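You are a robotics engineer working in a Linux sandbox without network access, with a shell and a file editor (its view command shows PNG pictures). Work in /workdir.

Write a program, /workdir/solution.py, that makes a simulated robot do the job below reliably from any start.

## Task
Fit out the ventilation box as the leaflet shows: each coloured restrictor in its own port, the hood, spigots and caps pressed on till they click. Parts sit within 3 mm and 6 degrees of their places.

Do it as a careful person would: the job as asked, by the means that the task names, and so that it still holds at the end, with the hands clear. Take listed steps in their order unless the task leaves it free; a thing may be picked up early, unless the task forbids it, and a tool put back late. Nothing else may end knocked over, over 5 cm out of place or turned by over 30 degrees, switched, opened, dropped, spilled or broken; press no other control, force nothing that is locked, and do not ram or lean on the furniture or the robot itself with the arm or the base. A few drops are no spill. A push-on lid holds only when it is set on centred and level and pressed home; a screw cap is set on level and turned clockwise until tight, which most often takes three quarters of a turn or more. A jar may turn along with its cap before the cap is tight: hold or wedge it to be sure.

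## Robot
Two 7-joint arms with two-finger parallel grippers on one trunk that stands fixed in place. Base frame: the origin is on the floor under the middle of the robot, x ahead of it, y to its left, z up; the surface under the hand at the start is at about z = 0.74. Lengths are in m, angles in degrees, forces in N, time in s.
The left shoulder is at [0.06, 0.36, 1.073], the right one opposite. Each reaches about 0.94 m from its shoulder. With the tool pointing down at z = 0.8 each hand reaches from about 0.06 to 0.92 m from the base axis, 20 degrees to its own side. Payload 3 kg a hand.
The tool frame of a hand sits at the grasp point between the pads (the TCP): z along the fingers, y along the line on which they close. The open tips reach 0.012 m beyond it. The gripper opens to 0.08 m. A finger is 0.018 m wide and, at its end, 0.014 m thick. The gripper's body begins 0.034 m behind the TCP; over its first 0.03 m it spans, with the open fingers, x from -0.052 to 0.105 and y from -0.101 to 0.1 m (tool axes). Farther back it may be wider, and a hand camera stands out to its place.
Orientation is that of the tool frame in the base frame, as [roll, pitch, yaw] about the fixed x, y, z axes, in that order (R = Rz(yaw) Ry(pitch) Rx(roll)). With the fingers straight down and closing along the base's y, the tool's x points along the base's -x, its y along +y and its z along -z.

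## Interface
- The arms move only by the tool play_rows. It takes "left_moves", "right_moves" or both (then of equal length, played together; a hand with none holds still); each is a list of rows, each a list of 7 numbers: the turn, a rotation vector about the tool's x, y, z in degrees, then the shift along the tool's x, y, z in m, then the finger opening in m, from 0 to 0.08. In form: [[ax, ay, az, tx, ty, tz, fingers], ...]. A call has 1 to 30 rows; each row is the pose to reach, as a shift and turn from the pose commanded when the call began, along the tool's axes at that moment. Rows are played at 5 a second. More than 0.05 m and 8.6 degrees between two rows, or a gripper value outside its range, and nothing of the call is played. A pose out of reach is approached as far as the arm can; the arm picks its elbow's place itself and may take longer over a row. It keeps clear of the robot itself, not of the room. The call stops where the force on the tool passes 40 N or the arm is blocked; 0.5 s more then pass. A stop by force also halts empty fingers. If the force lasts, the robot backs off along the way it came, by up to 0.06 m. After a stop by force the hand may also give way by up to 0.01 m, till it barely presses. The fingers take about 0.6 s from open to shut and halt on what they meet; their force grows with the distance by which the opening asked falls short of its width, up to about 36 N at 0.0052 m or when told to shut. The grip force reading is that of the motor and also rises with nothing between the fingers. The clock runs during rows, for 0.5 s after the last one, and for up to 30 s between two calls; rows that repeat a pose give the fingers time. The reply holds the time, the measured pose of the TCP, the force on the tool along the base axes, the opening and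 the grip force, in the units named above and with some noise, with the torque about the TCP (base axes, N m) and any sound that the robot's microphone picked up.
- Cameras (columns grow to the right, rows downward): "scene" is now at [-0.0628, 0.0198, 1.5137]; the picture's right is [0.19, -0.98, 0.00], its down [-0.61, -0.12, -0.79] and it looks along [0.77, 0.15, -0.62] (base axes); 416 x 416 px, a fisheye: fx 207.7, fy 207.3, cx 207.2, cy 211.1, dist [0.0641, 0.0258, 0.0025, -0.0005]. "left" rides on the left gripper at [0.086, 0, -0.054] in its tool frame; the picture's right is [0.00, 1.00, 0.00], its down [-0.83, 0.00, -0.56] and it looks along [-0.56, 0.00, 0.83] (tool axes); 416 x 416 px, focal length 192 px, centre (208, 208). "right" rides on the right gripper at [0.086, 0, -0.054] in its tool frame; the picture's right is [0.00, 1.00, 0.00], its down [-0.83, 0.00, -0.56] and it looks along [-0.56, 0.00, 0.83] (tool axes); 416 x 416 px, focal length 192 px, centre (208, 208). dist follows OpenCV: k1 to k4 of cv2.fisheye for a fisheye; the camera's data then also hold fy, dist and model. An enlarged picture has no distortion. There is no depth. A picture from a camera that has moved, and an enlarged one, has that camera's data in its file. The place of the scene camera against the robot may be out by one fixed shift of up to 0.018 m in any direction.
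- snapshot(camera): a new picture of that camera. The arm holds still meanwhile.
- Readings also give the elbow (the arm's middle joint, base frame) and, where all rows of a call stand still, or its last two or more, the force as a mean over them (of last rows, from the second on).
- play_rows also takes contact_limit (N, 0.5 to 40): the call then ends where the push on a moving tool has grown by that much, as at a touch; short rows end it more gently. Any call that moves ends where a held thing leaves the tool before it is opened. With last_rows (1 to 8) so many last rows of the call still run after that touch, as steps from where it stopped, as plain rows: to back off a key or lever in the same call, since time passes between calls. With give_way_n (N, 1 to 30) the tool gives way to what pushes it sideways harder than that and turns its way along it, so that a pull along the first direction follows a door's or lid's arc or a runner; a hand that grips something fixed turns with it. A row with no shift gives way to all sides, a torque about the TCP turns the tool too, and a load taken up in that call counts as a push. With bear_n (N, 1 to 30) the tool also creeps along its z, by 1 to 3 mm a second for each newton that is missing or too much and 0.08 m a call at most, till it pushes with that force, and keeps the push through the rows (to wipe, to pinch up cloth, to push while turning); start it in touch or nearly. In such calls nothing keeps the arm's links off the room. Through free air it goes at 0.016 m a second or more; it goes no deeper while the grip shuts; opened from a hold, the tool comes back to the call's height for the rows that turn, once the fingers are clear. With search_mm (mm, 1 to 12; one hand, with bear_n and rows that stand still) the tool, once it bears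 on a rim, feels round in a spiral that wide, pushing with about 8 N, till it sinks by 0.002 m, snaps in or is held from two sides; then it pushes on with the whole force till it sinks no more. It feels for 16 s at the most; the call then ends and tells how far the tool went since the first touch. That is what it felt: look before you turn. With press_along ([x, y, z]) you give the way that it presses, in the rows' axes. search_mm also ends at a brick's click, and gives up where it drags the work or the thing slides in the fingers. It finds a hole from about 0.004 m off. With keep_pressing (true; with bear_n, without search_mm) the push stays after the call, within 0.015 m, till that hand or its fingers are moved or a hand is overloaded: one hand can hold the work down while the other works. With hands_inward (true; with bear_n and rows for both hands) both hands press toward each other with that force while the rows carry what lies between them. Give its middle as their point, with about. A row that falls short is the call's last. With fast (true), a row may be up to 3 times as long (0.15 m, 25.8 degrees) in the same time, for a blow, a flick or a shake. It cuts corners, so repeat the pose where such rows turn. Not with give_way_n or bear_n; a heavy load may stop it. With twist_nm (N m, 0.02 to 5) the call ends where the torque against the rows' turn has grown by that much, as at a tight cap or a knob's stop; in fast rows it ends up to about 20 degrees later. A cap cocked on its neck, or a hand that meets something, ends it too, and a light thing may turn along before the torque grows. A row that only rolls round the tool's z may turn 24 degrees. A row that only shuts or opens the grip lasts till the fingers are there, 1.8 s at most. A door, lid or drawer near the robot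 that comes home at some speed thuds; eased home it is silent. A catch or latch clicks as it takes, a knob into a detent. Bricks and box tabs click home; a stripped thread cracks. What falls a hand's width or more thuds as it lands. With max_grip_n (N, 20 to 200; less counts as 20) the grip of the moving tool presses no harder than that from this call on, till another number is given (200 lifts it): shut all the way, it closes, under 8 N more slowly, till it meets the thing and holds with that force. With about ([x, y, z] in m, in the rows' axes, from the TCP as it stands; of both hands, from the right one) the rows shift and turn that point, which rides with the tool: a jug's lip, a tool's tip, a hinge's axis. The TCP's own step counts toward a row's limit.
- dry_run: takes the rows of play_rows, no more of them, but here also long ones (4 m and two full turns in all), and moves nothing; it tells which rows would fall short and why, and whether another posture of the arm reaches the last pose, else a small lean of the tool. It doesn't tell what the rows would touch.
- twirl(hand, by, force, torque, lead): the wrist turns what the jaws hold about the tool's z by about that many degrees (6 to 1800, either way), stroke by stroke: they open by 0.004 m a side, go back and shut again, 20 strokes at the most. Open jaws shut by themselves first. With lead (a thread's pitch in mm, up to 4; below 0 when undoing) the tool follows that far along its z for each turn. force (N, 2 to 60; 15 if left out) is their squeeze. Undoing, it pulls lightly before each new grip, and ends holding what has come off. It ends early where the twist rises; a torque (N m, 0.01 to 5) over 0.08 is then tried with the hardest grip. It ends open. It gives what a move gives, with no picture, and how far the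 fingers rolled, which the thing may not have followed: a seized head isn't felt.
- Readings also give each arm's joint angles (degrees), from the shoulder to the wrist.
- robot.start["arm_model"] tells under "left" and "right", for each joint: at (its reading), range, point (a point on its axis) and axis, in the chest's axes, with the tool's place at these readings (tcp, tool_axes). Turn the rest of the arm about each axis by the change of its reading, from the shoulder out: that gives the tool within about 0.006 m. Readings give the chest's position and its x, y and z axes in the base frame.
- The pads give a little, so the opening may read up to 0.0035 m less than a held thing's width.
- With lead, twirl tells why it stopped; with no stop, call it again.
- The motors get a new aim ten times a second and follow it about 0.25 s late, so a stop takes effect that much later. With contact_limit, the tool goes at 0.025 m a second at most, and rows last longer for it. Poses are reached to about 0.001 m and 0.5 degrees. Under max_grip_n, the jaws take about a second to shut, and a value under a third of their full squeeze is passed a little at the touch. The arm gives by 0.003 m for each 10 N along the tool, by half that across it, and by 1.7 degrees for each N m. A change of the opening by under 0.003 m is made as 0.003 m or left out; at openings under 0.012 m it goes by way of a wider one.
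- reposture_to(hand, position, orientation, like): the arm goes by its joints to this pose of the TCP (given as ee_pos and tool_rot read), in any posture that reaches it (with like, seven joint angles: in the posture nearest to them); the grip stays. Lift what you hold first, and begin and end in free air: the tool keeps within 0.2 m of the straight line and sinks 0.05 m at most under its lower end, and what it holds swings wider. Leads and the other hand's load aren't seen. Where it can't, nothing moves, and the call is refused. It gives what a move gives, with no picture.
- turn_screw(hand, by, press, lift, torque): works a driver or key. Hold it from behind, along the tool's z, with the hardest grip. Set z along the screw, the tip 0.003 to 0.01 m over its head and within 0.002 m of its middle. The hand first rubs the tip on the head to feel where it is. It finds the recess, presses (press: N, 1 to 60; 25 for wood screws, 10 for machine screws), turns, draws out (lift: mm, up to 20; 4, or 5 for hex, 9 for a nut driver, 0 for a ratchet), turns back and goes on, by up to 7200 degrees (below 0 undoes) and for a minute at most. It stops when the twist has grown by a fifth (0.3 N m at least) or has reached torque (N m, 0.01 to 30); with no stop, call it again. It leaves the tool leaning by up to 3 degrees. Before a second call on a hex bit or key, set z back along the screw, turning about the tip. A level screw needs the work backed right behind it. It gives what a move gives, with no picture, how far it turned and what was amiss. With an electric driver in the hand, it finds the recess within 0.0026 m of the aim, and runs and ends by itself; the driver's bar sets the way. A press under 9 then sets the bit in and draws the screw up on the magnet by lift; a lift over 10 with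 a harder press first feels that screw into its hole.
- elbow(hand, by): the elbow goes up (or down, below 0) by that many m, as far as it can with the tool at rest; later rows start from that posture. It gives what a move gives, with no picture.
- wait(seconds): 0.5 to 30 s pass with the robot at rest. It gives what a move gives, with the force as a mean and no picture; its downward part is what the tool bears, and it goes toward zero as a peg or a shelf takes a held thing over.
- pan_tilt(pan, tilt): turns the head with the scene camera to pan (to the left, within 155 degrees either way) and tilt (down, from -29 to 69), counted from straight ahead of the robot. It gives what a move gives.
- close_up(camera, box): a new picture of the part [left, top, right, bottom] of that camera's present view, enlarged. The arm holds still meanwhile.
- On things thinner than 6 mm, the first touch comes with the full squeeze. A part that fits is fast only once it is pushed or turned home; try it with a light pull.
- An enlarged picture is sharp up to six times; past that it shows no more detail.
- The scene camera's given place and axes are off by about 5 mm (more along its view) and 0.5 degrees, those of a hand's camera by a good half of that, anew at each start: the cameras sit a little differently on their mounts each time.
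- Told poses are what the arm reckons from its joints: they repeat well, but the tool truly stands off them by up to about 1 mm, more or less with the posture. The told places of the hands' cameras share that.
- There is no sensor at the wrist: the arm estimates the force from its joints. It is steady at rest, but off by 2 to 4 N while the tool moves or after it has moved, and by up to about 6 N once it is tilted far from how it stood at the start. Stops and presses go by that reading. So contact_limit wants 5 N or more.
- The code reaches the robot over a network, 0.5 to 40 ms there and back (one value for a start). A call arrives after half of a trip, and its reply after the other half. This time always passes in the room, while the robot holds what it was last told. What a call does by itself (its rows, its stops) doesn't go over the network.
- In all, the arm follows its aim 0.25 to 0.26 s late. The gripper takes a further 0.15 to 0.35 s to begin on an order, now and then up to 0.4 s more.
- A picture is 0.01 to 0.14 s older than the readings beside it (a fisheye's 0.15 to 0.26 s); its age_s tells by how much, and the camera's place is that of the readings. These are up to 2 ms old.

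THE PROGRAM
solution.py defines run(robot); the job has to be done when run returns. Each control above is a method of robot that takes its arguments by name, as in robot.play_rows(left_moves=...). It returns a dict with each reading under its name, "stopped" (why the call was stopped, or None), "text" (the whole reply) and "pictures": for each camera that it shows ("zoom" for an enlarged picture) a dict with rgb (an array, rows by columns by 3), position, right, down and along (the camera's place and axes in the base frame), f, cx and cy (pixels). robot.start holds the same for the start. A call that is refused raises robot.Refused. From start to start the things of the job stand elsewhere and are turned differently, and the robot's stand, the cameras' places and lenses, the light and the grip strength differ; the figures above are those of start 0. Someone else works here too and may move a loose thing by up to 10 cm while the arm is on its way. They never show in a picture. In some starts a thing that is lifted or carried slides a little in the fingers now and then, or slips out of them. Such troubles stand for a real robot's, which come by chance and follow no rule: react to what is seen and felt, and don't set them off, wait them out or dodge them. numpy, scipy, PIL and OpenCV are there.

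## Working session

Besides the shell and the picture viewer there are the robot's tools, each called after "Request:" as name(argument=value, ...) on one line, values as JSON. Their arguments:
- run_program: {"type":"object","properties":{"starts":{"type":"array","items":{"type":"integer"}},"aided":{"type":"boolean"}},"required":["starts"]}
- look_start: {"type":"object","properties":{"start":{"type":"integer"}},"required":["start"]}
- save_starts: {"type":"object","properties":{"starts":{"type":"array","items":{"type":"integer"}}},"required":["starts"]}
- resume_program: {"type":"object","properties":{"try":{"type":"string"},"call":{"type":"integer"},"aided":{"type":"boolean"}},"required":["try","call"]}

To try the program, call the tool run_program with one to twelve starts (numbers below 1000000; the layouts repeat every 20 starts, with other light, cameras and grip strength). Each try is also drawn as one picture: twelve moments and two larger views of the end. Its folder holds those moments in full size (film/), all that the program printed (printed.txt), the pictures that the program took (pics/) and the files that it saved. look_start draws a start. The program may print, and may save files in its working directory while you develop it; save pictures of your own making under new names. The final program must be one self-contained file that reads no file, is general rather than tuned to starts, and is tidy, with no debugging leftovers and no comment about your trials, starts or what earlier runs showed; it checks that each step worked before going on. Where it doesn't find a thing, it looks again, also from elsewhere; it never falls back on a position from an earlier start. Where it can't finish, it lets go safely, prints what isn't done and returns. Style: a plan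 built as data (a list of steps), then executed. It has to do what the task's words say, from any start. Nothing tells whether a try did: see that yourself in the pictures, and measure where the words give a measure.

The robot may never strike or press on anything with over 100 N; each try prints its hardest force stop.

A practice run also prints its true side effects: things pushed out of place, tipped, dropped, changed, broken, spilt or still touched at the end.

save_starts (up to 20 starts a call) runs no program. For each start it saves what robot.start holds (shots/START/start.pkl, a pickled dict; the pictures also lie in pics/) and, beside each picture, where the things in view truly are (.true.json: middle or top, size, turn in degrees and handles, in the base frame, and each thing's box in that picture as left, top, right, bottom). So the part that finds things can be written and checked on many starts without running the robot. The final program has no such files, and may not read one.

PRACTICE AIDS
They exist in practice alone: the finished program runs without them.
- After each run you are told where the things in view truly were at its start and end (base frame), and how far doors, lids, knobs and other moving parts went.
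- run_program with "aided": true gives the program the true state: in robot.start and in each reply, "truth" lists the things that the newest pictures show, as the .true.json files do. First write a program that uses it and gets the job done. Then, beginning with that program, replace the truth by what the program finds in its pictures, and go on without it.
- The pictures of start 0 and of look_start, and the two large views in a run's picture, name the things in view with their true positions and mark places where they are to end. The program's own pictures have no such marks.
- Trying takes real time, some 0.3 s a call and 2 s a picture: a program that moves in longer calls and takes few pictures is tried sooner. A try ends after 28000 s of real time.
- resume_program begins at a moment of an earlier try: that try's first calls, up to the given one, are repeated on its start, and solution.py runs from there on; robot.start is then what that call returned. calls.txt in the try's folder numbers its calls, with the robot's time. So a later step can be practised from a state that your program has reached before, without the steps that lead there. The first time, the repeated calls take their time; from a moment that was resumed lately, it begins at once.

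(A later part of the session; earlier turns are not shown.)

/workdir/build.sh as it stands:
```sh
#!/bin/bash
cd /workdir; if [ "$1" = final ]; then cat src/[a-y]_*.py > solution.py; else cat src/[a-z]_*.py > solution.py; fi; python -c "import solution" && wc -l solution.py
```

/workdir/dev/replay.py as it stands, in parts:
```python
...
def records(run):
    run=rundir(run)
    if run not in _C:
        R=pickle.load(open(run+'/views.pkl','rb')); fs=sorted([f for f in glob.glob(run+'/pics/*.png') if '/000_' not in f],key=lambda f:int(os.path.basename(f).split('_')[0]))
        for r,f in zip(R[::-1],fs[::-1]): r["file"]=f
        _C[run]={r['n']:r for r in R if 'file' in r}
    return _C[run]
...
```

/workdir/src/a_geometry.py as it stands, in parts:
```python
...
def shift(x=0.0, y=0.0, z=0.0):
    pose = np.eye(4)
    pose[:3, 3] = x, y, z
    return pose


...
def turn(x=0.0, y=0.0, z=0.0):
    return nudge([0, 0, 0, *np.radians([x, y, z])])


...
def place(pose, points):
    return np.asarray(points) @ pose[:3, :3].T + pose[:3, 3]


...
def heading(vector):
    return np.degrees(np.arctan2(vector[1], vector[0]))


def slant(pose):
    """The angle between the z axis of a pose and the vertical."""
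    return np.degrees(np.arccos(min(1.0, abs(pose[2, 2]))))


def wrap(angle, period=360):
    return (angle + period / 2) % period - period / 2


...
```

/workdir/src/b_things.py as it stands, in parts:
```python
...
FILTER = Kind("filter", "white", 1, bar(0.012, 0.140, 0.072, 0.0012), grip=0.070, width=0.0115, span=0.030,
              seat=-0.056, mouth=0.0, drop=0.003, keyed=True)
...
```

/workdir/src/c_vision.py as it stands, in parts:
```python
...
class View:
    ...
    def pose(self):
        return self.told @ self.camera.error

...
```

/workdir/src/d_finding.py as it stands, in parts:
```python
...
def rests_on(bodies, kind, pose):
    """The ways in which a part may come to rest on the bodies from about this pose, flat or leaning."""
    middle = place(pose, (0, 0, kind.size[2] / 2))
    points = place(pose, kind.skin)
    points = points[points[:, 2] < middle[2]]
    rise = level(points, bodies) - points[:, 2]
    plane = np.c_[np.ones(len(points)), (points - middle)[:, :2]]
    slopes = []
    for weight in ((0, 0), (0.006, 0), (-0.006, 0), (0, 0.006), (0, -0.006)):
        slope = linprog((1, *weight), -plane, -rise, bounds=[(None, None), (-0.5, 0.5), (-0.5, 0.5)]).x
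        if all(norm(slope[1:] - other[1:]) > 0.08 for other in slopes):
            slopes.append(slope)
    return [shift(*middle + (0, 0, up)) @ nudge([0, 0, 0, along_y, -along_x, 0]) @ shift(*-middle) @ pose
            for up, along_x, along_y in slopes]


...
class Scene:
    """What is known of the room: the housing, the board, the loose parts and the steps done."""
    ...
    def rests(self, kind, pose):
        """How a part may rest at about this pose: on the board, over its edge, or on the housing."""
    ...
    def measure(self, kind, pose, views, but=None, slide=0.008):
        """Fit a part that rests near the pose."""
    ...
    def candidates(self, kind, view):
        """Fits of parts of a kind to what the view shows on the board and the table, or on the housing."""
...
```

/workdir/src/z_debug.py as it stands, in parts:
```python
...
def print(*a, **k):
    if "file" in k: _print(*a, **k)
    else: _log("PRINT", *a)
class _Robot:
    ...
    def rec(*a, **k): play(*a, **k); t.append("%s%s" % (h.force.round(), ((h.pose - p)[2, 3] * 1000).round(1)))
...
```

View /tmp/a.png

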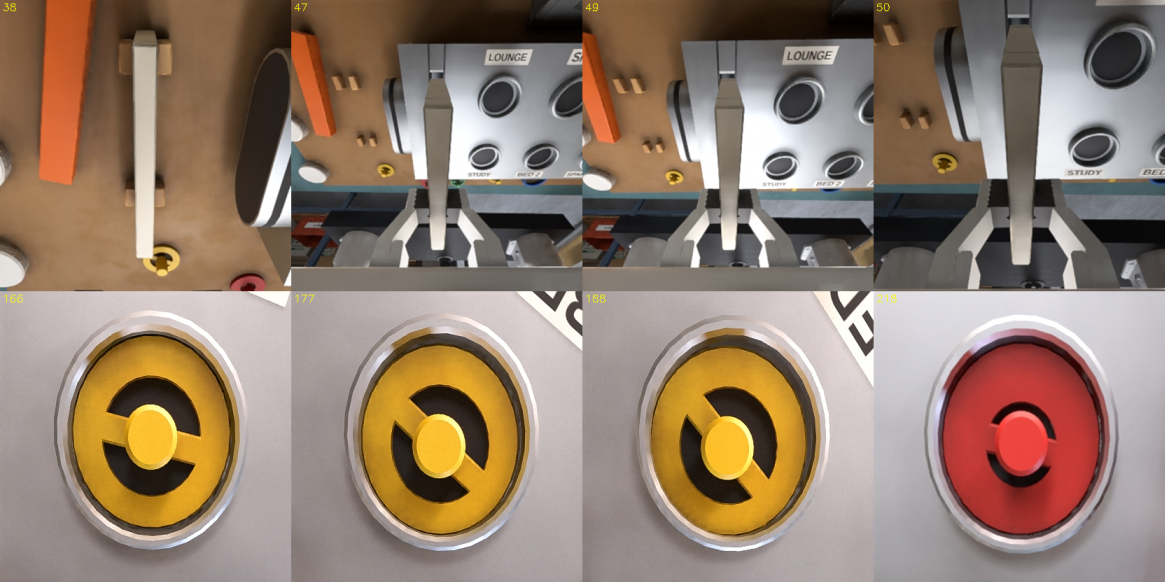

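```bash
cd /workdir && awk '/STEP #2[0-9] filter/,/feel/' runs/046_start234/log.txt | cut -c1-130 | head -12; grep -h -A2 "filter slot" runs/04[56]_*/log.txt runs/03[01]_*/log.txt | grep measure | awk '{print $4,$(NF-2)}' | sort | tr '\n' ';'; cat > /tmp/s.py <<'E'
import sys; sys.path.insert(0,'/workdir/dev')
from mc import *
np.set_printoptions(precision=1,suppress=True,linewidth=200)
run=sys.argv[1]; R=records(run); first=min(n for n in R if R[n]['by']=='inspect'); _,S0,r0=rec(run,first)
print([ (p.pose[:3,3]*1000,slant(p.pose)) for p in S0.loose if p.kind is FILTER])
S=Scene(); S.housing,S.board=S0.housing,S0.board
print('rests',[round(slant(p)) for p in S.rests(FILTER,S.board@shift(-.064,.261)@turn(z=90))])
for n in sorted(R):
    if n>=first: break
    v,_,r=rec(run,n); last=[q for q in R.values() if q['hand']==r['hand']][0]; v.camera.error,v.camera.cast=last['error'],last['cast']
    print(n,r['hand'],[('%.2f/%.2f'%(f.support,f.length),f.pose[:3,3]*1000,round(slant(f.pose))) for f in S.candidates(FILTER,v) if f.support>.4])
E
python /tmp/s.py 046_start241
```

```text
  38.1 STEP #22 filter slot
  38.1  #22 take left cost 0.4 lean 0 [666. 200. 756.] 
  73.4   #25 measure 0.27/0.37 [ 0.1  6.3 -5.5] slant 12 vs truth 
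  77.9   #28 measure 0.12/0.73 [ 1.7  4.9 -6.6] slant 0 vs truth 
  77.9   #29 discover ['fil'] missing []
  77.9 PRINT filter at slot: the filter is not where it was
  77.9 STEP #29 filter slot
  77.9  #29 take left cost 1.4 lean 0 [666. 226. 749.] 
  84.6   #32 measure 0.91/0.35 [0.5 2.1 0.3] slant 2 vs truth 
  89.8   #35 feel from [ 0.2 -0.8] to [-0.3  0.4  0.5] F [-1.1 -0.4  1.1]
0.16/0.36 0;0.27/0.37 12;0.43/0.37 32;0.82/0.30 0;0.83/0.30 0;0.84/0.30 0;0.85/0.30 0;0.86/0.31 0;0.86/0.34 1;0.87/0.30 0;0.87/0.30 0;0.87/0.30 0;0.87/0.30 0;0.87/0.34 3;0.87/0.35 1;0.88/0.30 0;0.88/0.30 0;0.88/0.30 0;0.88/0.30 0;0.88/0.30 0;0.88/0.35 2;0.89/0.29 0;0.89/0.30 0;0.89/0.30 0;0.89/0.30 0;0.89/0.30 0;0.89/0.35 2;0.90/0.30 0;0.90/0.30 0;0.90/0.30 0;0.90/0.34 3;0.91/0.30 0;0.91/0.35 2;0.92/0.30 0;0.92/0.30 0;0.92/0.30 0;0.93/0.29 3;0.93/0.30 0;0.93/0.30 0;0.93/0.30 0;0.93/0.35 3;0.94/0.29 1;0.94/0.30 0;0.94/0.30 0;0.96/0.30 0;0.97/0.30 0;0.97/0.34 1;0.99/0.30 0;0.99/0.30 0;[(array([616.8, 181.1, 756.6]), np.float64(23.648949437128106))]
rests [0, 29, 10]
2 left [('0.71/0.35', array([621.1, 205.8, 749. ]), 0)]
4 right [('0.43/0.20', array([714.5, 255.5, 749. ]), 0)]
6 left [('0.68/0.37', array([619.9, 205.6, 749.1]), 0)]
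8 right []
11 right []
13 right [('0.77/0.44', array([618.7, 222.7, 750.7]), 5)]
15 right [('0.70/0.36', array([613.8, 214.7, 749.2]), 0)]
18 left []
20 left []
22 left [('0.46/0.14', array([ 800.3, -353.1,  749.5]), 9)]
```

```bash
cd /workdir && python - <<'E'
import sys; sys.path.insert(0,'/workdir/dev'); from ed import *
sub(D,'''    for weight in ((0, 0), (0.006, 0), (-0.006, 0), (0, 0.006), (0, -0.006)):
''','''    for weight in min(0.006, kind.size[0] / 4) * np.array([(0, 0), (1, 0), (-1, 0), (0, 1), (0, -1)]):
''')
E
cat > /tmp/s.py <<'E'
import sys; sys.path.insert(0,'/workdir/dev')
from mc import *
np.set_printoptions(precision=1,suppress=True,linewidth=200)
def one(run):
    R=records(run); first=min(n for n in R if R[n]['by']=='inspect'); _,S0,r0=rec(run,first)
    S=Scene(); S.housing,S.board=S0.housing,S0.board; F=[]
    if abs(wrap(heading(S.housing[:,0])+90))>20 and first>24: return ''
    for n in sorted(R):
        if n>=first or R[n]['by'] not in('survey','calibrate','search'): break
        v,_,r=rec(run,n); last=[q for q in R.values() if q['hand']==r['hand']][-1]; v.camera.error,v.camera.cast=last['error'],last['cast']
        F+=[f for f in S.candidates(FILTER,v) if f.support>.5 and f.length>.1]
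    if not F: return run[-3:]+' none'
    b=max(F,key=lambda f:f.support*min(f.length,.18))
    ns=[n for n in R if R[n]['by']=='inspect' and R[n]['done']==0]; v,S1,r=rec(run,max(ns)); p=[p for p in S1.loose if p.kind is FILTER][0]
    m=S1.measure(FILTER,b.pose,[v],p); loc=place(inv(S.board),m.pose[:3,3])
    return '%s %.2f>%.2f d%.0f s%.0f (%.0f,%.0f)'%(run[-3:],b.support,m.support,norm((m.pose-b.pose)[:3,3])*1000,slant(m.pose),loc[0]*1000,loc[1]*1000)
from multiprocessing import Pool
with Pool(2) as P: print('; '.join(P.map(one,sorted(glob.glob('/workdir/runs/04[56]_*')+glob.glob('/workdir/runs/03[01]_*')))))
E
time python /tmp/s.py
```

```text
162 0.94>0.93 d3 s0 (-63,261); ; 164 0.91>0.88 d0 s0 (-62,261); 169 0.93>0.96 d3 s0 (-63,262); 170 1.00>0.87 d1 s0 (-63,263); ; 172 0.80>0.89 d1 s0 (-64,260); 176 0.84>0.89 d2 s0 (-62,262); 177 0.81>0.90 d2 s0 (-63,261); 178 0.93>0.87 d6 s0 (-63,260); 180 0.92>0.93 d1 s0 (-63,263); 181 0.77>0.91 d1 s0 (-63,260); 185 1.00>0.89 d1 s0 (-64,261); 186 1.00>0.88 d3 s2 (-64,263); 187 0.99>0.98 d10 s0 (-64,259); 188 1.00>0.88 d2 s2 (-63,265); ; 193 1.00>0.96 d1 s1 (-64,260); 194 0.79>0.89 d5 s1 (-64,263); ; 198 0.96>0.98 d3 s0 (-64,262); 199 0.78>0.93 d1 s0 (-63,260); 220 0.93>0.87 d2 s3 (-63,265); 221 0.76>0.88 d2 s0 (-64,260); 222 0.82>0.99 d1 s0 (-63,262); ; 224 0.91>0.85 d1 s0 (-64,261); 225 1.00>0.94 d2 s0 (-64,261); 226 1.00>0.87 d1 s0 (-64,262); 227 0.94>0.92 d1 s0 (-63,264); 228 1.00>0.88 d1 s0 (-65,261); 229 0.79>0.88 d2 s1 (-63,264); 230 1.00>0.89 d1 s0 (-63,260); ; 232 0.85>0.82 d1 s0 (-63,262); 233 1.00>0.94 d2 s0 (-63,259); 234 0.76>0.89 d0 s0 (-65,260); ; 236 0.84>0.87 d12 s1 (-63,264); 237 0.94>0.85 d1 s0 (-63,260); 238 0.95>0.90 d2 s3 (-64,264); 239 0.76>0.83 d0 s0 (-64,260); 240 0.91>0.88 d1 s0 (-62,261); 241 0.78>0.85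 d8 s0 (-63,260); 242 0.77>0.88 d0 s0 (-64,263); 
real	9m10.023s
user	15m45.786s
sys	1m59.909s
```

```bash
cd /workdir && ./build.sh final && cp solution.py dev/final_v2.py && awk 'length>120' solution.py; grep -n -i "debug\|trial\|truth\|pickle\|open(\|TODO\|print(" solution.py; python -m pyflakes solution.py 2>&1 | head; diff <(cat dev/final_v1.py) solution.py | grep -c '^[<>]'
```

```text
1619 solution.py
1579:                print(f"{name}: {trouble}")
1619:    print("Not done: " + ", ".join(name for name, _ in plan) if plan else "The ventilation box is fitted out.")
python3.13: No module named pyflakes
107
```

Request:
run_program(starts=[244,245,246,247,248,249,250,251,252,253,254,255])

```text
start 244: the program ran to its end; ended at 600 s after 445 calls; force stops 0; side effects: none; picture: runs/047_start244/film.png
truly, at the start (base frame, m): air distribution housing middle [0.576, -0.039, 0.793], turned -92.0 degrees; pleated filter middle [0.582, 0.211, 0.785], turned -92.0 degrees; green flow restrictor middle [0.387, -0.187, 0.76], turned -124.0 degrees; yellow flow restrictor middle [0.422, -0.127, 0.76], turned -92.0 degrees; red flow restrictor middle [0.405, 0.113, 0.76], turned -32.0 degrees; yellow flow restrictor middle [0.399, -0.064, 0.76], turned -65.0 degrees; blue duct seal middle [0.508, -0.356, 0.754], turned -92.0 degrees; blue duct seal middle [0.504, -0.441, 0.754], turned -92.0 degrees; blue duct seal middle [0.581, -0.372, 0.754], turned 179.0 degrees; blue duct seal middle [0.594, -0.445, 0.754], turned -92.0 degrees; orange filter hood middle [0.412, 0.318, 0.759], turned -159.0 degrees; black duct spigot middle [0.612, -0.276, 0.774], turned 108.0 degrees; black duct spigot middle [0.418, -0.352, 0.774], turned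 -92.0 degrees; black duct spigot middle [0.376, -0.484, 0.773], turned 30.0 degrees; black duct spigot middle [0.511, -0.271, 0.774], turned -92.0 degrees; white blanking cap middle [0.546, 0.297, 0.757], turned 10.0 degrees
truly, at the end (base frame, m): air distribution housing middle [0.576, -0.039, 0.793], turned -92.0 degrees; yellow flow restrictor middle [0.531, -0.088, 0.84], turned -91.0 degrees; blue duct seal middle [0.614, -0.175, 0.848], turned -78.0 degrees; blue duct seal middle [0.534, -0.002, 0.848], turned -145.0 degrees; blue duct seal middle [0.529, -0.087, 0.848], turned -58.0 degrees; orange filter hood middle [0.581, 0.068, 0.84], turned -93.0 degrees; black duct spigot middle [0.534, -0.002, 0.854], turned 143.0 degrees; black duct spigot middle [0.615, -0.176, 0.854], turned -78.0 degrees; black duct spigot middle [0.622, -0.006, 0.854], turned 84.0 degrees; black duct spigot middle [0.53, -0.087, 0.854], turned -79.0 degrees; white blanking cap middle [0.618, -0.091, 0.837], turned 25.0 degrees; white blanking cap middle [0.527, -0.172, 0.837], turned -94.0 degrees
spigot at bed 2: the spigot slipped out of the fingers
The ventilation box is fitted out.

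start 245: the program ran to its end; ended at 662 s after 473 calls; force stops 0; side effects: none; picture: runs/047_start245/film.png
truly, at the start (base frame, m): air distribution housing middle [0.722, 0.08, 0.793], turned -91.0 degrees; pleated filter middle [0.721, 0.33, 0.785], turned -91.0 degrees; green flow restrictor middle [0.573, 0.138, 0.76], turned -91.0 degrees; yellow flow restrictor middle [0.52, 0.123, 0.76], turned 89.0 degrees; red flow restrictor middle [0.553, 0.231, 0.76], turned 1.0 degrees; yellow flow restrictor middle [0.541, 0.067, 0.76], turned 3.0 degrees; blue duct seal middle [0.662, -0.263, 0.754], turned -68.0 degrees; blue duct seal middle [0.654, -0.37, 0.753], turned 179.0 degrees; blue duct seal middle [0.749, -0.161, 0.754], turned 10.0 degrees; blue duct seal middle [0.748, -0.364, 0.754], turned -51.0 degrees; orange filter hood middle [0.707, 0.398, 0.759], turned 75.0 degrees; black duct spigot middle [0.539, -0.096, 0.774], turned 1.0 degrees; black duct spigot middle [0.527, -0.211, 0.774], turned -88.0 degrees; black duct spigot middle [0.527, -0.334, 0.774], turned 33.0 degrees; black duct spigot middle [0.664, -0.154, 0.774], turned -91.0 degrees; white blanking cap middle [0.539, 0.305, 0.757], turned 172.0 degrees
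truly, at the end (base frame, m): air distribution housing middle [0.722, 0.08, 0.793], turned -91.0 degrees; yellow flow restrictor middle [0.678, 0.032, 0.84], turned 90.0 degrees; blue duct seal middle [0.678, 0.116, 0.848], turned -96.0 degrees; blue duct seal middle [0.764, -0.054, 0.848], turned 12.0 degrees; blue duct seal middle [0.678, 0.031, 0.848], turned 8.0 degrees; orange filter hood middle [0.724, 0.187, 0.84], turned 89.0 degrees; black duct spigot middle [0.767, 0.115, 0.854], turned 25.0 degrees; black duct spigot middle [0.764, -0.055, 0.854], turned -84.0 degrees; black duct spigot middle [0.678, 0.031, 0.854], turned 62.0 degrees; black duct spigot middle [0.679, 0.116, 0.854], turned -50.0 degrees; white blanking cap middle [0.766, 0.03, 0.837], turned 154.0 degrees; white blanking cap middle [0.676, -0.054, 0.837], turned 143.0 degrees
seal at bed 1: the seal slipped out of the fingers
The ventilation box is fitted out.

start 246: the program ran to its end; ended at 612 s after 442 calls; force stops 0; side effects: none; picture: runs/047_start246/film.png
truly, at the start (base frame, m): air distribution housing middle [0.631, 0.075, 0.793], turned -92.0 degrees; pleated filter middle [0.633, 0.325, 0.785], turned -92.0 degrees; green flow restrictor middle [0.482, 0.117, 0.76], turned 67.0 degrees; yellow flow restrictor middle [0.485, -0.028, 0.76], turned 2.0 degrees; red flow restrictor middle [0.43, 0.188, 0.76], turned -20.0 degrees; yellow flow restrictor middle [0.494, 0.031, 0.76], turned -95.0 degrees; blue duct seal middle [0.567, -0.243, 0.754], turned -92.0 degrees; blue duct seal middle [0.565, -0.328, 0.754], turned -92.0 degrees; blue duct seal middle [0.659, -0.167, 0.754], turned -114.0 degrees; blue duct seal middle [0.655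, -0.331, 0.754], turned -92.0 degrees; orange filter hood middle [0.592, 0.437, 0.759], turned -33.0 degrees; black duct spigot middle [0.442, -0.114, 0.774], turned -79.0 degrees; black duct spigot middle [0.443, -0.245, 0.774], turned -20.0 degrees; black duct spigot middle [0.459, -0.348, 0.774], turned 90.0 degrees; black duct spigot middle [0.569, -0.158, 0.774], turned -92.0 degrees; white blanking cap middle [0.444, 0.274, 0.757], turned 88.0 degrees
truly, at the end (base frame, m): air distribution housing middle [0.631, 0.075, 0.793], turned -92.0 degrees; yellow flow restrictor middle [0.584, 0.027, 0.84], turned -91.0 degrees; blue duct seal middle [0.67, -0.061, 0.848], turned -100.0 degrees; blue duct seal middle [0.585, 0.026, 0.848], turned -57.0 degrees; orange filter hood middle [0.634, 0.182, 0.84], turned -91.0 degrees; black duct spigot middle [0.676, 0.109, 0.854], turned -76.0 degrees; black duct spigot middle [0.585, 0.027, 0.854], turned 0.0 degrees; black duct spigot middle [0.671, -0.061, 0.854], turned 116.0 degrees; black duct spigot middle [0.588, 0.111, 0.854], turned -105.0 degrees; white blanking cap middle [0.673, 0.024, 0.837], turned 84.0 degrees; white blanking cap middle [0.583, -0.058, 0.837], turned -91.0 degrees
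yellow restrictor at bed 2: the fingers did not close on the yellow restrictor
yellow restrictor at bed 2: the yellow restrictor is not where it was
The ventilation box is fitted out.

start 247: the program ran to its end; ended at 668 s after 468 calls; force stops 0; side effects: none; picture: runs/047_start247/film.png
truly, at the start (base frame, m): air distribution housing middle [0.498, 0.13, 0.793], turned -90.0 degrees; pleated filter middle [0.492, 0.38, 0.785], turned -90.0 degrees; green flow restrictor middle [0.338, 0.186, 0.76], turned -36.0 degrees; yellow flow restrictor middle [0.334, 0.046, 0.76], turned 104.0 degrees; red flow restrictor middle [0.348, 0.259, 0.76], turned -90.0 degrees; yellow flow restrictor middle [0.348, 0.109, 0.76], turned -90.0 degrees; blue duct seal middle [0.445, -0.191, 0.754], turned -90.0 degrees; blue duct seal middle [0.453, -0.313, 0.754], turned 119.0 degrees; blue duct seal middle [0.553, -0.133, 0.754], turned 38.0 degrees; blue duct seal middle [0.541, -0.301, 0.754], turned -177.0 degrees; orange filter hood middle [0.342, 0.413, 0.759], turned 26.0 degrees; black duct spigot middle [0.318, -0.039, 0.774], turned 167.0 degrees; black duct spigot middle [0.351, -0.162, 0.774], turned 56.0 degrees; black duct spigot middle [0.302, -0.308, 0.772], turned -151.0 degrees; black duct spigot middle [0.445, -0.106, 0.774], turned -90.0 degrees; white blanking cap middle [0.432, 0.548, 0.756], turned -105.0 degrees
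truly, at the end (base frame, m): air distribution housing middle [0.498, 0.13, 0.793], turned -90.0 degrees; yellow flow restrictor middle [0.455, 0.08, 0.84], turned -90.0 degrees; blue duct seal middle [0.454, 0.079, 0.848], turned 12.0 degrees; blue duct seal middle [0.455, 0.165, 0.848], turned -81.0 degrees; blue duct seal middle [0.542, -0.005, 0.848], turned 48.0 degrees; blue duct seal middle [0.542, 0.165, 0.848], turned -71.0 degrees; orange filter hood middle [0.498, 0.237, 0.84], turned 90.0 degrees; black duct spigot middle [0.455, 0.079, 0.854], turned 173.0 degrees; black duct spigot middle [0.542, 0.165, 0.854], turned 66.0 degrees; black duct spigot middle [0.454, 0.164, 0.854], turned -25.0 degrees; black duct spigot middle [0.543, -0.005, 0.854], turned -83.0 degrees; white blanking cap middle [0.543, 0.08, 0.837], turned -87.0 degrees; white blanking cap middle [0.455, -0.006, 0.837], turned -56.0 degrees
hood at slot: the fingers met something on their way to the hood
hood at slot: the hood is not where it was
The ventilation box is fitted out.

start 248: the program ran to its end; ended at 655 s after 449 calls; force stops 0; side effects: none; picture: runs/047_start248/film.png
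truly, at the start (base frame, m): air distribution housing middle [0.516, 0.086, 0.793], turned -89.0 degrees; pleated filter middle [0.506, 0.336, 0.785], turned -89.0 degrees; green flow restrictor middle [0.324, 0.392, 0.76], turned 55.0 degrees; yellow flow restrictor middle [0.345, -0.076, 0.76], turned -159.0 degrees; red flow restrictor middle [0.346, 0.067, 0.76], turned 23.0 degrees; yellow flow restrictor middle [0.37, 0.005, 0.76], turned -96.0 degrees; blue duct seal middle [0.466, -0.235, 0.754], turned -89.0 degrees; blue duct seal middle [0.479, -0.374, 0.752], turned -59.0 degrees; blue duct seal middle [0.584, -0.136, 0.754], turned 170.0 degrees; blue duct seal middle [0.578, -0.231, 0.754], turned -122.0 degrees; orange filter hood middle [0.589, 0.435, 0.759], turned -41.0 degrees; black duct spigot middle [0.375, -0.151, 0.774], turned -89.0 degrees; black duct spigot middle [0.376, -0.236, 0.774], turned -89.0 degrees; black duct spigot middle [0.329, -0.377, 0.77], turned 27.0 degrees; black duct spigot middle [0.494, -0.144, 0.774], turned 11.0 degrees; white blanking cap middle [0.316, 0.292, 0.757], turned 99.0 degrees
truly, at the end (base frame, m): air distribution housing middle [0.516, 0.086, 0.793], turned -89.0 degrees; yellow flow restrictor middle [0.563, -0.047, 0.84], turned -88.0 degrees; yellow flow restrictor middle [0.473, 0.036, 0.84], turned -90.0 degrees; blue duct seal middle [0.473, 0.035, 0.848], turned -16.0 degrees; blue duct seal middle [0.559, 0.122, 0.848], turned -12.0 degrees; blue duct seal middle [0.471, 0.12, 0.848], turned -154.0 degrees; blue duct seal middle [0.562, -0.048, 0.848], turned -109.0 degrees; orange filter hood middle [0.514, 0.193, 0.84], turned -89.0 degrees; black duct spigot middle [0.559, 0.122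, 0.854], turned -82.0 degrees; black duct spigot middle [0.562, -0.048, 0.854], turned -74.0 degrees; black duct spigot middle [0.471, 0.12, 0.854], turned 77.0 degrees; black duct spigot middle [0.473, 0.035, 0.854], turned 27.0 degrees; white blanking cap middle [0.474, -0.05, 0.837], turned -3.0 degrees; white blanking cap middle [0.561, 0.037, 0.837], turned -91.0 degrees
red restrictor at study: the fingers did not close on the red restrictor
red restrictor at study: the red restrictor is not where it was
The ventilation box is fitted out.

start 249: the program ran to its end; ended at 637 s after 482 calls; force stops 0; side effects: none; picture: runs/047_start249/film.png
truly, at the start (base frame, m): air distribution housing middle [0.657, 0.152, 0.793], turned -91.0 degrees; pleated filter middle [0.658, 0.402, 0.785], turned -91.0 degrees; green flow restrictor middle [0.489, 0.279, 0.76], turned -81.0 degrees; yellow flow restrictor middle [0.46, 0.037, 0.76], turned 88.0 degrees; red flow restrictor middle [0.594, 0.474, 0.76], turned 160.0 degrees; yellow flow restrictor middle [0.503, 0.198, 0.76], turned -46.0 degrees; blue duct seal middle [0.594, -0.167, 0.754], turned -91.0 degrees; blue duct seal middle [0.592, -0.252, 0.754], turned -91.0 degrees; blue duct seal middle [0.675, -0.127, 0.754], turned 11.0 degrees; blue duct seal middle [0.692, -0.27, 0.754], turned 152.0 degrees; orange filter hood middle [0.68, 0.506, 0.759], turned -162.0 degrees; black duct spigot middle [0.507, -0.079, 0.774], turned -91.0 degrees; black duct spigot middle [0.505, -0.164, 0.774], turned -91.0 degrees; black duct spigot middle [0.453, -0.293, 0.771], turned -165.0 degrees; black duct spigot middle [0.597, -0.082, 0.774], turned -91.0 degrees; white blanking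 cap middle [0.538, 0.394, 0.757], turned 18.0 degrees
truly, at the end (base frame, m): air distribution housing middle [0.657, 0.152, 0.793], turned -91.0 degrees; yellow flow restrictor middle [0.613, 0.102, 0.84], turned -91.0 degrees; blue duct seal middle [0.697, 0.016, 0.848], turned -66.0 degrees; blue duct seal middle [0.611, 0.103, 0.848], turned -175.0 degrees; orange filter hood middle [0.66, 0.259, 0.84], turned -91.0 degrees; black duct spigot middle [0.702, 0.186, 0.854], turned -57.0 degrees; black duct spigot middle [0.698, 0.016, 0.854], turned -86.0 degrees; black duct spigot middle [0.612, 0.103, 0.854], turned -135.0 degrees; black duct spigot middle [0.614, 0.188, 0.854], turned -56.0 degrees; white blanking cap middle [0.7, 0.101, 0.837], turned -14.0 degrees; white blanking cap middle [0.61, 0.018, 0.837], turned -84.0 degrees
filter at slot: the filter slipped out of the fingers
yellow restrictor at bed 2: the fingers did not close on the yellow restrictor
yellow restrictor at bed 2: the yellow restrictor is not where it was
The ventilation box is fitted out.

start 250: the program ran to its end; ended at 685 s after 501 calls; force stops 0; side effects: none; picture: runs/047_start250/film.png
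truly, at the start (base frame, m): air distribution housing middle [0.676, 0.073, 0.793], turned -91.0 degrees; pleated filter middle [0.677, 0.323, 0.785], turned -91.0 degrees; green flow restrictor middle [0.527, 0.132, 0.76], turned -91.0 degrees; yellow flow restrictor middle [0.487, 0.002, 0.76], turned -174.0 degrees; red flow restrictor middle [0.529, 0.207, 0.76], turned -91.0 degrees; yellow flow restrictor middle [0.526, 0.057, 0.76], turned -91.0 degrees; blue duct seal middle [0.614, -0.245, 0.754], turned -91.0 degrees; blue duct seal middle [0.612, -0.33, 0.754], turned -91.0 degrees; blue duct seal middle [0.704, -0.247, 0.754], turned -91.0 degrees; blue duct seal middle [0.702, -0.332, 0.754], turned -91.0 degrees; orange filter hood middle [0.51, 0.411, 0.759], turned -177.0 degrees; black duct spigot middle [0.709, -0.148, 0.774], turned -94.0 degrees; black duct spigot middle [0.504, -0.272, 0.774], turned 43.0 degrees; black duct spigot middle [0.526, -0.383, 0.771], turned 131.0 degrees; black duct spigot middle [0.506, -0.133, 0.774], turned 30.0 degrees; white blanking cap middle [0.613, 0.478, 0.757], turned 58.0 degrees
truly, at the end (base frame, m): air distribution housing middle [0.676, 0.073, 0.793], turned -91.0 degrees; yellow flow restrictor middle [0.631, 0.025, 0.84], turned -92.0 degrees; blue duct seal middle [0.63, 0.025, 0.848], turned -65.0 degrees; blue duct seal middle [0.717, -0.062, 0.848], turned -62.0 degrees; orange filter hood middle [0.678, 0.18, 0.84], turned -91.0 degrees; black duct spigot middle [0.633, 0.109, 0.854], turned -47.0 degrees; black duct spigot middle [0.717, -0.063, 0.854], turned 58.0 degrees; black duct spigot middle [0.631, 0.024, 0.854], turned 168.0 degrees; black duct spigot middle [0.721, 0.107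, 0.854], turned 37.0 degrees; white blanking cap middle [0.719, 0.022, 0.837], turned 30.0 degrees; white blanking cap middle [0.629, -0.061, 0.837], turned -115.0 degrees
seal at lounge: the right hand fell short
The ventilation box is fitted out.

start 251: the program ran to its end; ended at 715 s after 494 calls; force stops 0; side effects: none; picture: runs/047_start251/film.png
truly, at the start (base frame, m): air distribution housing middle [0.656, 0.209, 0.793], turned -5.0 degrees; pleated filter middle [0.589, 0.363, 0.785], turned -93.0 degrees; green flow restrictor middle [0.497, 0.453, 0.76], turned 83.0 degrees; yellow flow restrictor middle [0.408, 0.008, 0.76], turned 14.0 degrees; red flow restrictor middle [0.437, 0.251, 0.76], turned -93.0 degrees; yellow flow restrictor middle [0.436, 0.071, 0.76], turned -159.0 degrees; blue duct seal middle [0.508, -0.204, 0.754], turned -93.0 degrees; blue duct seal middle [0.504, -0.289, 0.754], turned -93.0 degrees; blue duct seal middle [0.625, -0.185, 0.754], turned -81.0 degrees; blue duct seal middle [0.581, -0.279, 0.754], turned -90.0 degrees; orange filter hood middle [0.654, 0.513, 0.759], turned 72.0 degrees; black duct spigot middle [0.388, -0.074, 0.774], turned -119.0 degrees; black duct spigot middle [0.418, -0.199, 0.774], turned -93.0 degrees; black duct spigot middle [0.385, -0.339, 0.771], turned 138.0 degrees; black duct spigot middle [0.486, -0.113, 0.774], turned 132.0 degrees; white blanking cap middle [0.422, 0.353, 0.757], turned -160.0 degrees
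truly, at the end (base frame, m): air distribution housing middle [0.656, 0.209, 0.793], turned -5.0 degrees; yellow flow restrictor middle [0.702, 0.16, 0.84], turned -5.0 degrees; blue duct seal middle [0.794, 0.241, 0.848], turned -51.0 degrees; blue duct seal middle [0.7, 0.161, 0.848], turned -55.0 degrees; orange filter hood middle [0.549, 0.219, 0.84], turned -5.0 degrees; black duct spigot middle [0.794, 0.241, 0.854], turned -74.0 degrees; black duct spigot middle [0.701, 0.161, 0.854], turned -50.0 degrees; black duct spigot middle [0.617, 0.169, 0.854], turned 165.0 degrees; black duct spigot middle [0.625, 0.257, 0.854], turned 174.0 degrees; white blanking cap middle [0.71, 0.249, 0.837], turned -98.0 degrees; white blanking cap middle [0.786, 0.153, 0.837], turned -147.0 degrees
spigot at lounge: the spigot slipped out of the fingers
cap at spare 2: the fingers did not close on the cap
cap at spare 2: the cap is not where it was
The ventilation box is fitted out.

start 252: the program ran to its end; ended at 567 s after 429 calls; force stops 0; side effects: none; picture: runs/047_start252/film.png
truly, at the start (base frame, m): air distribution housing middle [0.487, 0.039, 0.793], turned -88.0 degrees; pleated filter middle [0.472, 0.289, 0.785], turned -88.0 degrees; green flow restrictor middle [0.28, 0.106, 0.76], turned 175.0 degrees; yellow flow restrictor middle [0.545, -0.197, 0.76], turned -30.0 degrees; red flow restrictor middle [0.327, 0.274, 0.76], turned 152.0 degrees; yellow flow restrictor middle [0.321, 0.015, 0.76], turned -21.0 degrees; blue duct seal middle [0.445, -0.283, 0.754], turned -88.0 degrees; blue duct seal middle [0.448, -0.368, 0.754], turned -88.0 degrees; blue duct seal middle [0.535, -0.279, 0.754], turned -88.0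 degrees; blue duct seal middle [0.538, -0.364, 0.754], turned -88.0 degrees; orange filter hood middle [0.38, 0.454, 0.759], turned -26.0 degrees; black duct spigot middle [0.356, -0.14, 0.774], turned 1.0 degrees; black duct spigot middle [0.355, -0.286, 0.774], turned -88.0 degrees; black duct spigot middle [0.365, -0.389, 0.774], turned 19.0 degrees; black duct spigot middle [0.442, -0.198, 0.774], turned -88.0 degrees; white blanking cap middle [0.482, 0.403, 0.757], turned -158.0 degrees
truly, at the end (base frame, m): air distribution housing middle [0.487, 0.039, 0.793], turned -88.0 degrees; yellow flow restrictor middle [0.446, -0.012, 0.84], turned -86.0 degrees; yellow flow restrictor middle [0.537, -0.095, 0.84], turned -87.0 degrees; blue duct seal middle [0.441, 0.072, 0.848], turned -39.0 degrees; blue duct seal middle [0.537, -0.094, 0.848], turned -66.0 degrees; blue duct seal middle [0.53, 0.075, 0.848], turned 7.0 degrees; blue duct seal middle [0.446, -0.012, 0.848], turned -47.0 degrees; orange filter hood middle [0.483, 0.146, 0.84], turned -88.0 degrees; black duct spigot middle [0.442, 0.072, 0.854], turned 10.0 degrees; black duct spigot middle [0.537, -0.094, 0.854], turned -72.0 degrees; black duct spigot middle [0.53, 0.076, 0.854], turned 68.0 degrees; black duct spigot middle [0.445, -0.012, 0.854], turned -73.0 degrees; white blanking cap middle [0.533, -0.009, 0.837], turned 179.0 degrees; white blanking cap middle [0.449, -0.097, 0.837], turned -144.0 degrees
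The ventilation box is fitted out.

start 253: the program ran to its end; ended at 612 s after 429 calls; force stops 0; side effects: none; picture: runs/047_start253/film.png
truly, at the start (base frame, m): air distribution housing middle [0.603, 0.078, 0.793], turned -90.0 degrees; pleated filter middle [0.599, 0.328, 0.785], turned -90.0 degrees; green flow restrictor middle [0.465, 0.405, 0.76], turned -80.0 degrees; yellow flow restrictor middle [0.418, -0.019, 0.76], turned -4.0 degrees; red flow restrictor middle [0.423, 0.049, 0.76], turned -93.0 degrees; yellow flow restrictor middle [0.417, 0.126, 0.76], turned -139.0 degrees; blue duct seal middle [0.546, -0.242, 0.754], turned -90.0 degrees; blue duct seal middle [0.508, -0.37, 0.754], turned -77.0 degrees; blue duct seal middle [0.662, -0.194, 0.754], turned -90.0 degrees; blue duct seal middle [0.647, -0.346, 0.754], turned 21.0 degrees; orange filter hood middle [0.596, 0.5, 0.759], turned 137.0 degrees; black duct spigot middle [0.456, -0.156, 0.774], turned -90.0 degrees; black duct spigot middle [0.456, -0.241, 0.774], turned -90.0 degrees; black duct spigot middle [0.413, -0.321, 0.774], turned -3.0 degrees; black duct spigot middle [0.546, -0.157, 0.774], turned -90.0 degrees; white blanking cap middle [0.415, 0.32, 0.757], turned 143.0 degrees
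truly, at the end (base frame, m): air distribution housing middle [0.603, 0.078, 0.793], turned -90.0 degrees; blue duct seal middle [0.559, 0.112, 0.848], turned 27.0 degrees; blue duct seal middle [0.558, 0.028, 0.848], turned -77.0 degrees; blue duct seal middle [0.645, -0.058, 0.848], turned 46.0 degrees; orange filter hood middle [0.603, 0.185, 0.84], turned 90.0 degrees; black duct spigot middle [0.646, -0.057, 0.854], turned -85.0 degrees; black duct spigot middle [0.647, 0.113, 0.854], turned -64.0 degrees; black duct spigot middle [0.558, 0.028, 0.854], turned 24.0 degrees; black duct spigot middle [0.559, 0.113, 0.854], turned -105.0 degrees; white blanking cap middle [0.646, 0.028, 0.837], turned 130.0 degrees; white blanking cap middle [0.558, -0.057, 0.837], turned -49.0 degrees
The ventilation box is fitted out.

start 254: the program ran to its end; ended at 650 s after 480 calls; force stops 0; side effects: none; picture: runs/047_start254/film.png
truly, at the start (base frame, m): air distribution housing middle [0.678, -0.025, 0.793], turned -88.0 degrees; pleated filter middle [0.666, 0.225, 0.785], turned -88.0 degrees; green flow restrictor middle [0.527, 0.026, 0.76], turned -88.0 degrees; yellow flow restrictor middle [0.541, -0.173, 0.76], turned -90.0 degrees; red flow restrictor middle [0.618, 0.371, 0.76], turned -78.0 degrees; yellow flow restrictor middle [0.489, -0.07, 0.76], turned -95.0 degrees; blue duct seal middle [0.632, -0.346, 0.754], turned -88.0 degrees; blue duct seal middle [0.635, -0.431, 0.754], turned -88.0 degrees; blue duct seal middle [0.722, -0.343, 0.754], turned -88.0 degrees; blue duct seal middle [0.749, -0.453, 0.754], turned -111.0 degrees; orange filter hood middle [0.616, 0.272, 0.759], turned -92.0 degrees;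 black duct spigot middle [0.54, -0.264, 0.774], turned -88.0 degrees; black duct spigot middle [0.542, -0.349, 0.774], turned -88.0 degrees; black duct spigot middle [0.545, -0.434, 0.774], turned -88.0 degrees; black duct spigot middle [0.683, -0.265, 0.774], turned 161.0 degrees; white blanking cap middle [0.502, 0.198, 0.757], turned 179.0 degrees
truly, at the end (base frame, m): air distribution housing middle [0.678, -0.025, 0.793], turned -88.0 degrees; yellow flow restrictor middle [0.635, -0.076, 0.84], turned -87.0 degrees; blue duct seal middle [0.727, -0.158, 0.848], turned -72.0 degrees; blue duct seal middle [0.635, -0.075, 0.848], turned -54.0 degrees; orange filter hood middle [0.675, 0.082, 0.84], turned -88.0 degrees; black duct spigot middle [0.721, 0.012, 0.854], turned -73.0 degrees; black duct spigot middle [0.726, -0.158, 0.854], turned -73.0 degrees; black duct spigot middle [0.636, -0.076, 0.854], turned -54.0 degrees; black duct spigot middle [0.633, 0.009, 0.854], turned -155.0 degrees; white blanking cap middle [0.638, -0.161, 0.837], turned -175.0 degrees; white blanking cap middle [0.724, -0.073, 0.837], turned 146.0 degrees
yellow restrictor at bed 1: the fingers did not close on the yellow restrictor
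yellow restrictor at bed 1: the yellow restrictor is not where it was
The ventilation box is fitted out.

start 255: the program ran to its end; ended at 696 s after 488 calls; force stops 0; side effects: none; picture: runs/047_start255/film.png
truly, at the start (base frame, m): air distribution housing middle [0.713, 0.253, 0.793], turned 3.0 degrees; pleated filter middle [0.593, 0.388, 0.785], turned -92.0 degrees; green flow restrictor middle [0.417, -0.043, 0.76], turned -27.0 degrees; yellow flow restrictor middle [0.656, 0.047, 0.76], turned -122.0 degrees; red flow restrictor middle [0.408, 0.212, 0.76], turned -175.0 degrees; yellow flow restrictor middle [0.403, 0.121, 0.76], turned 171.0 degrees; blue duct seal middle [0.611, -0.155, 0.754], turned -95.0 degrees; blue duct seal middle [0.524, -0.284, 0.754], turned 70.0 degrees; blue duct seal middle [0.548, 0.094, 0.754], turned -3.0 degrees; blue duct seal middle [0.623, -0.312, 0.754], turned -39.0 degrees; orange filter hood middle [0.669, 0.441, 0.759], turned 73.0 degrees; black duct spigot middle [0.535, -0.093, 0.774], turned 178.0 degrees; black duct spigot middle [0.434, -0.177, 0.774], turned -92.0 degrees; black duct spigot middle [0.399, -0.309, 0.773], turned 29.0 degrees; black duct spigot middle [0.55, -0.018, 0.774], turned -2.0 degrees; white blanking cap middle [0.525, 0.55, 0.757], turned 132.0 degrees
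truly, at the end (base frame, m): air distribution housing middle [0.701, 0.254, 0.793], turned 2.0 degrees; yellow flow restrictor middle [0.833, 0.304, 0.84], turned -180.0 degrees; blue duct seal middle [0.664, 0.298, 0.848], turned -64.0 degrees; blue duct seal middle [0.753, 0.213, 0.848], turned 93.0 degrees; blue duct seal middle [0.834, 0.304, 0.848], turned 175.0 degrees; blue duct seal middle [0.667, 0.21, 0.848], turned 2.0 degrees; orange filter hood middle [0.594, 0.25, 0.84], turned 2.0 degrees; black duct spigot middle [0.834, 0.304, 0.854], turned -143.0 degrees; black duct spigot middle [0.752, 0.212, 0.854], turned -44.0 degrees; black duct spigot middle [0.667, 0.209, 0.854], turned -48.0 degrees; black duct spigot middle [0.664, 0.297, 0.854], turned 28.0 degrees; white blanking cap middle [0.749, 0.3, 0.837], turned 121.0 degrees; white blanking cap middle [0.837, 0.216, 0.837], turned -161.0 degrees
The ventilation box is fitted out.
```

```bash
cd /workdir && ls runs/047_start249 runs/047_start249/film; python -c "
from PIL import Image; import glob
for f in sorted(glob.glob('runs/047_start249/film/*'))[-3:]+['runs/047_start249/film.png']: print(f,Image.open(f).size)"; ls runs/047_start249/pics | head -40 | tr '\n' ' '
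```

```text
runs/047_start249:
calls.txt
film
film.png
pics
printed.txt
solution.py

runs/047_start249/film:
00_0s.png
01_27s.png
02_87s.png
03_112s.png
04_141s.png
05_176s.png
06_221s.png
07_274s.png
08_340s.png
09_425s.png
10_528s.png
11_637s.png
runs/047_start249/film/09_425s.png (640, 400)
runs/047_start249/film/10_528s.png (640, 400)
runs/047_start249/film/11_637s.png (640, 400)
runs/047_start249/film.png (1280, 1000)
000_left.json 000_left.png 000_right.json 000_right.png 000_scene.json 000_scene.png 002_left.json 002_left.png 004_right.json 004_right.png 007_left.json 007_left.png 009_right.json 009_right.png 013_right.json 013_right.png 016_right.json 016_right.png 018_right.json 018_right.png 023_left.json 023_left.png 026_left.json 026_left.png 028_left.json 028_left.png 032_zoom.json 032_zoom.png 041_left.json 041_left.png 044_zoom.json 044_zoom.png 054_left.json 054_left.png 056_left.json 056_left.png 057_zoom.json 057_zoom.png 067_zoom.json 067_zoom.png 
```

View /workdir/runs/047_start249/film.png

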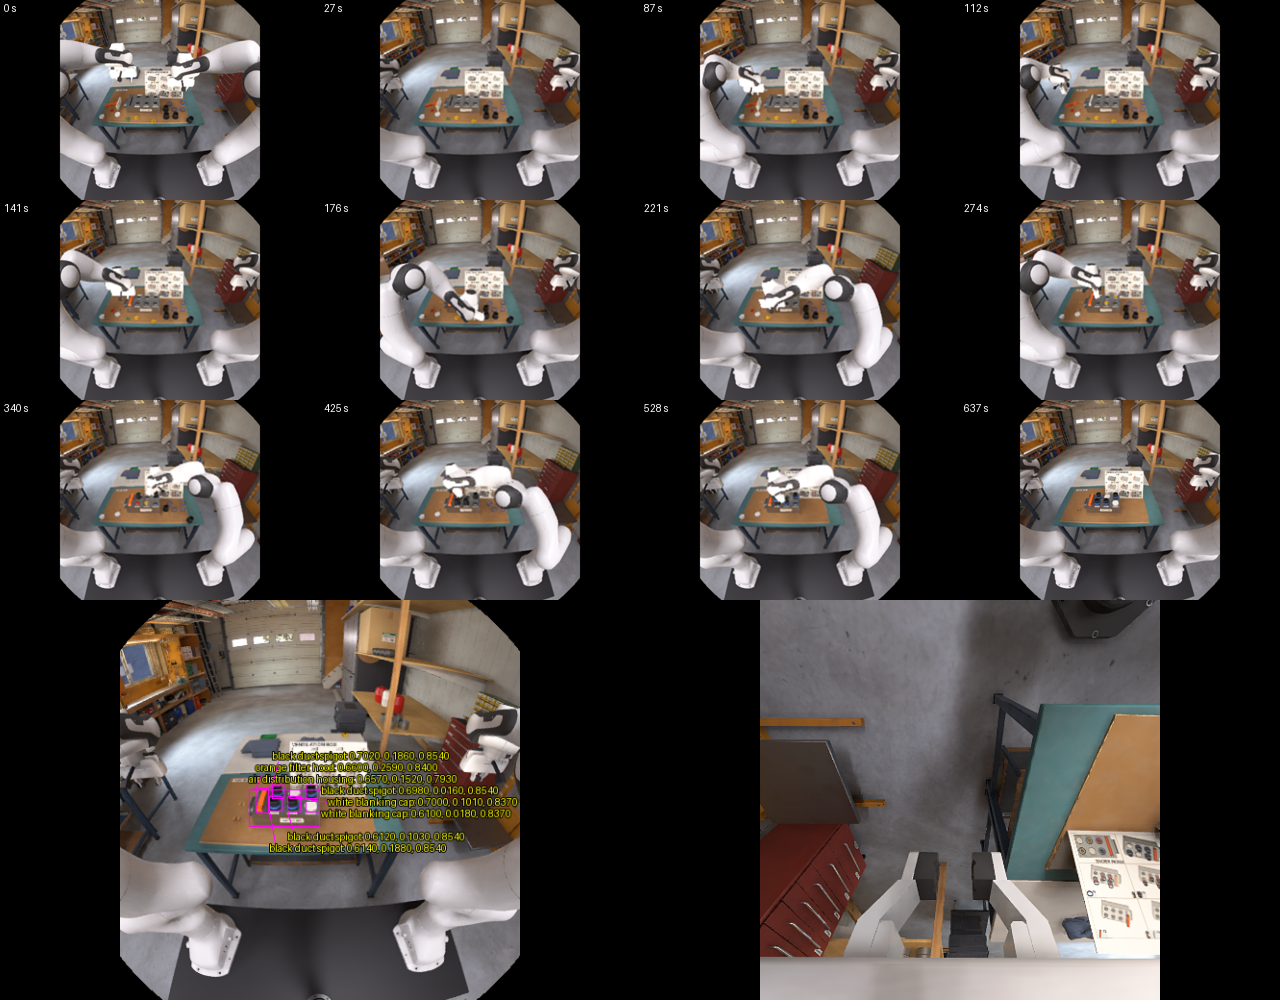

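```bash
cd /workdir && cat > /tmp/v.py <<'E'
import glob,os,sys,cv2,numpy as np
ims=[]
for d in sorted(glob.glob('/workdir/runs/'+sys.argv[1]+'_*')):
    fs=sorted([f for f in glob.glob(d+'/pics/*.png') if 'zoom' not in f],key=lambda f:int(os.path.basename(f).split('_')[0]))
    im=cv2.imread(fs[-2])[:340]; cv2.putText(im,d[-3:],(3,18),0,.7,(0,255,255),2); ims.append(im)
cv2.imwrite('/tmp/a.png',np.vstack([np.hstack(ims[i:i+4]) for i in range(0,len(ims),4)]))
E
python /tmp/v.py 047
```

```text
(no output)
```

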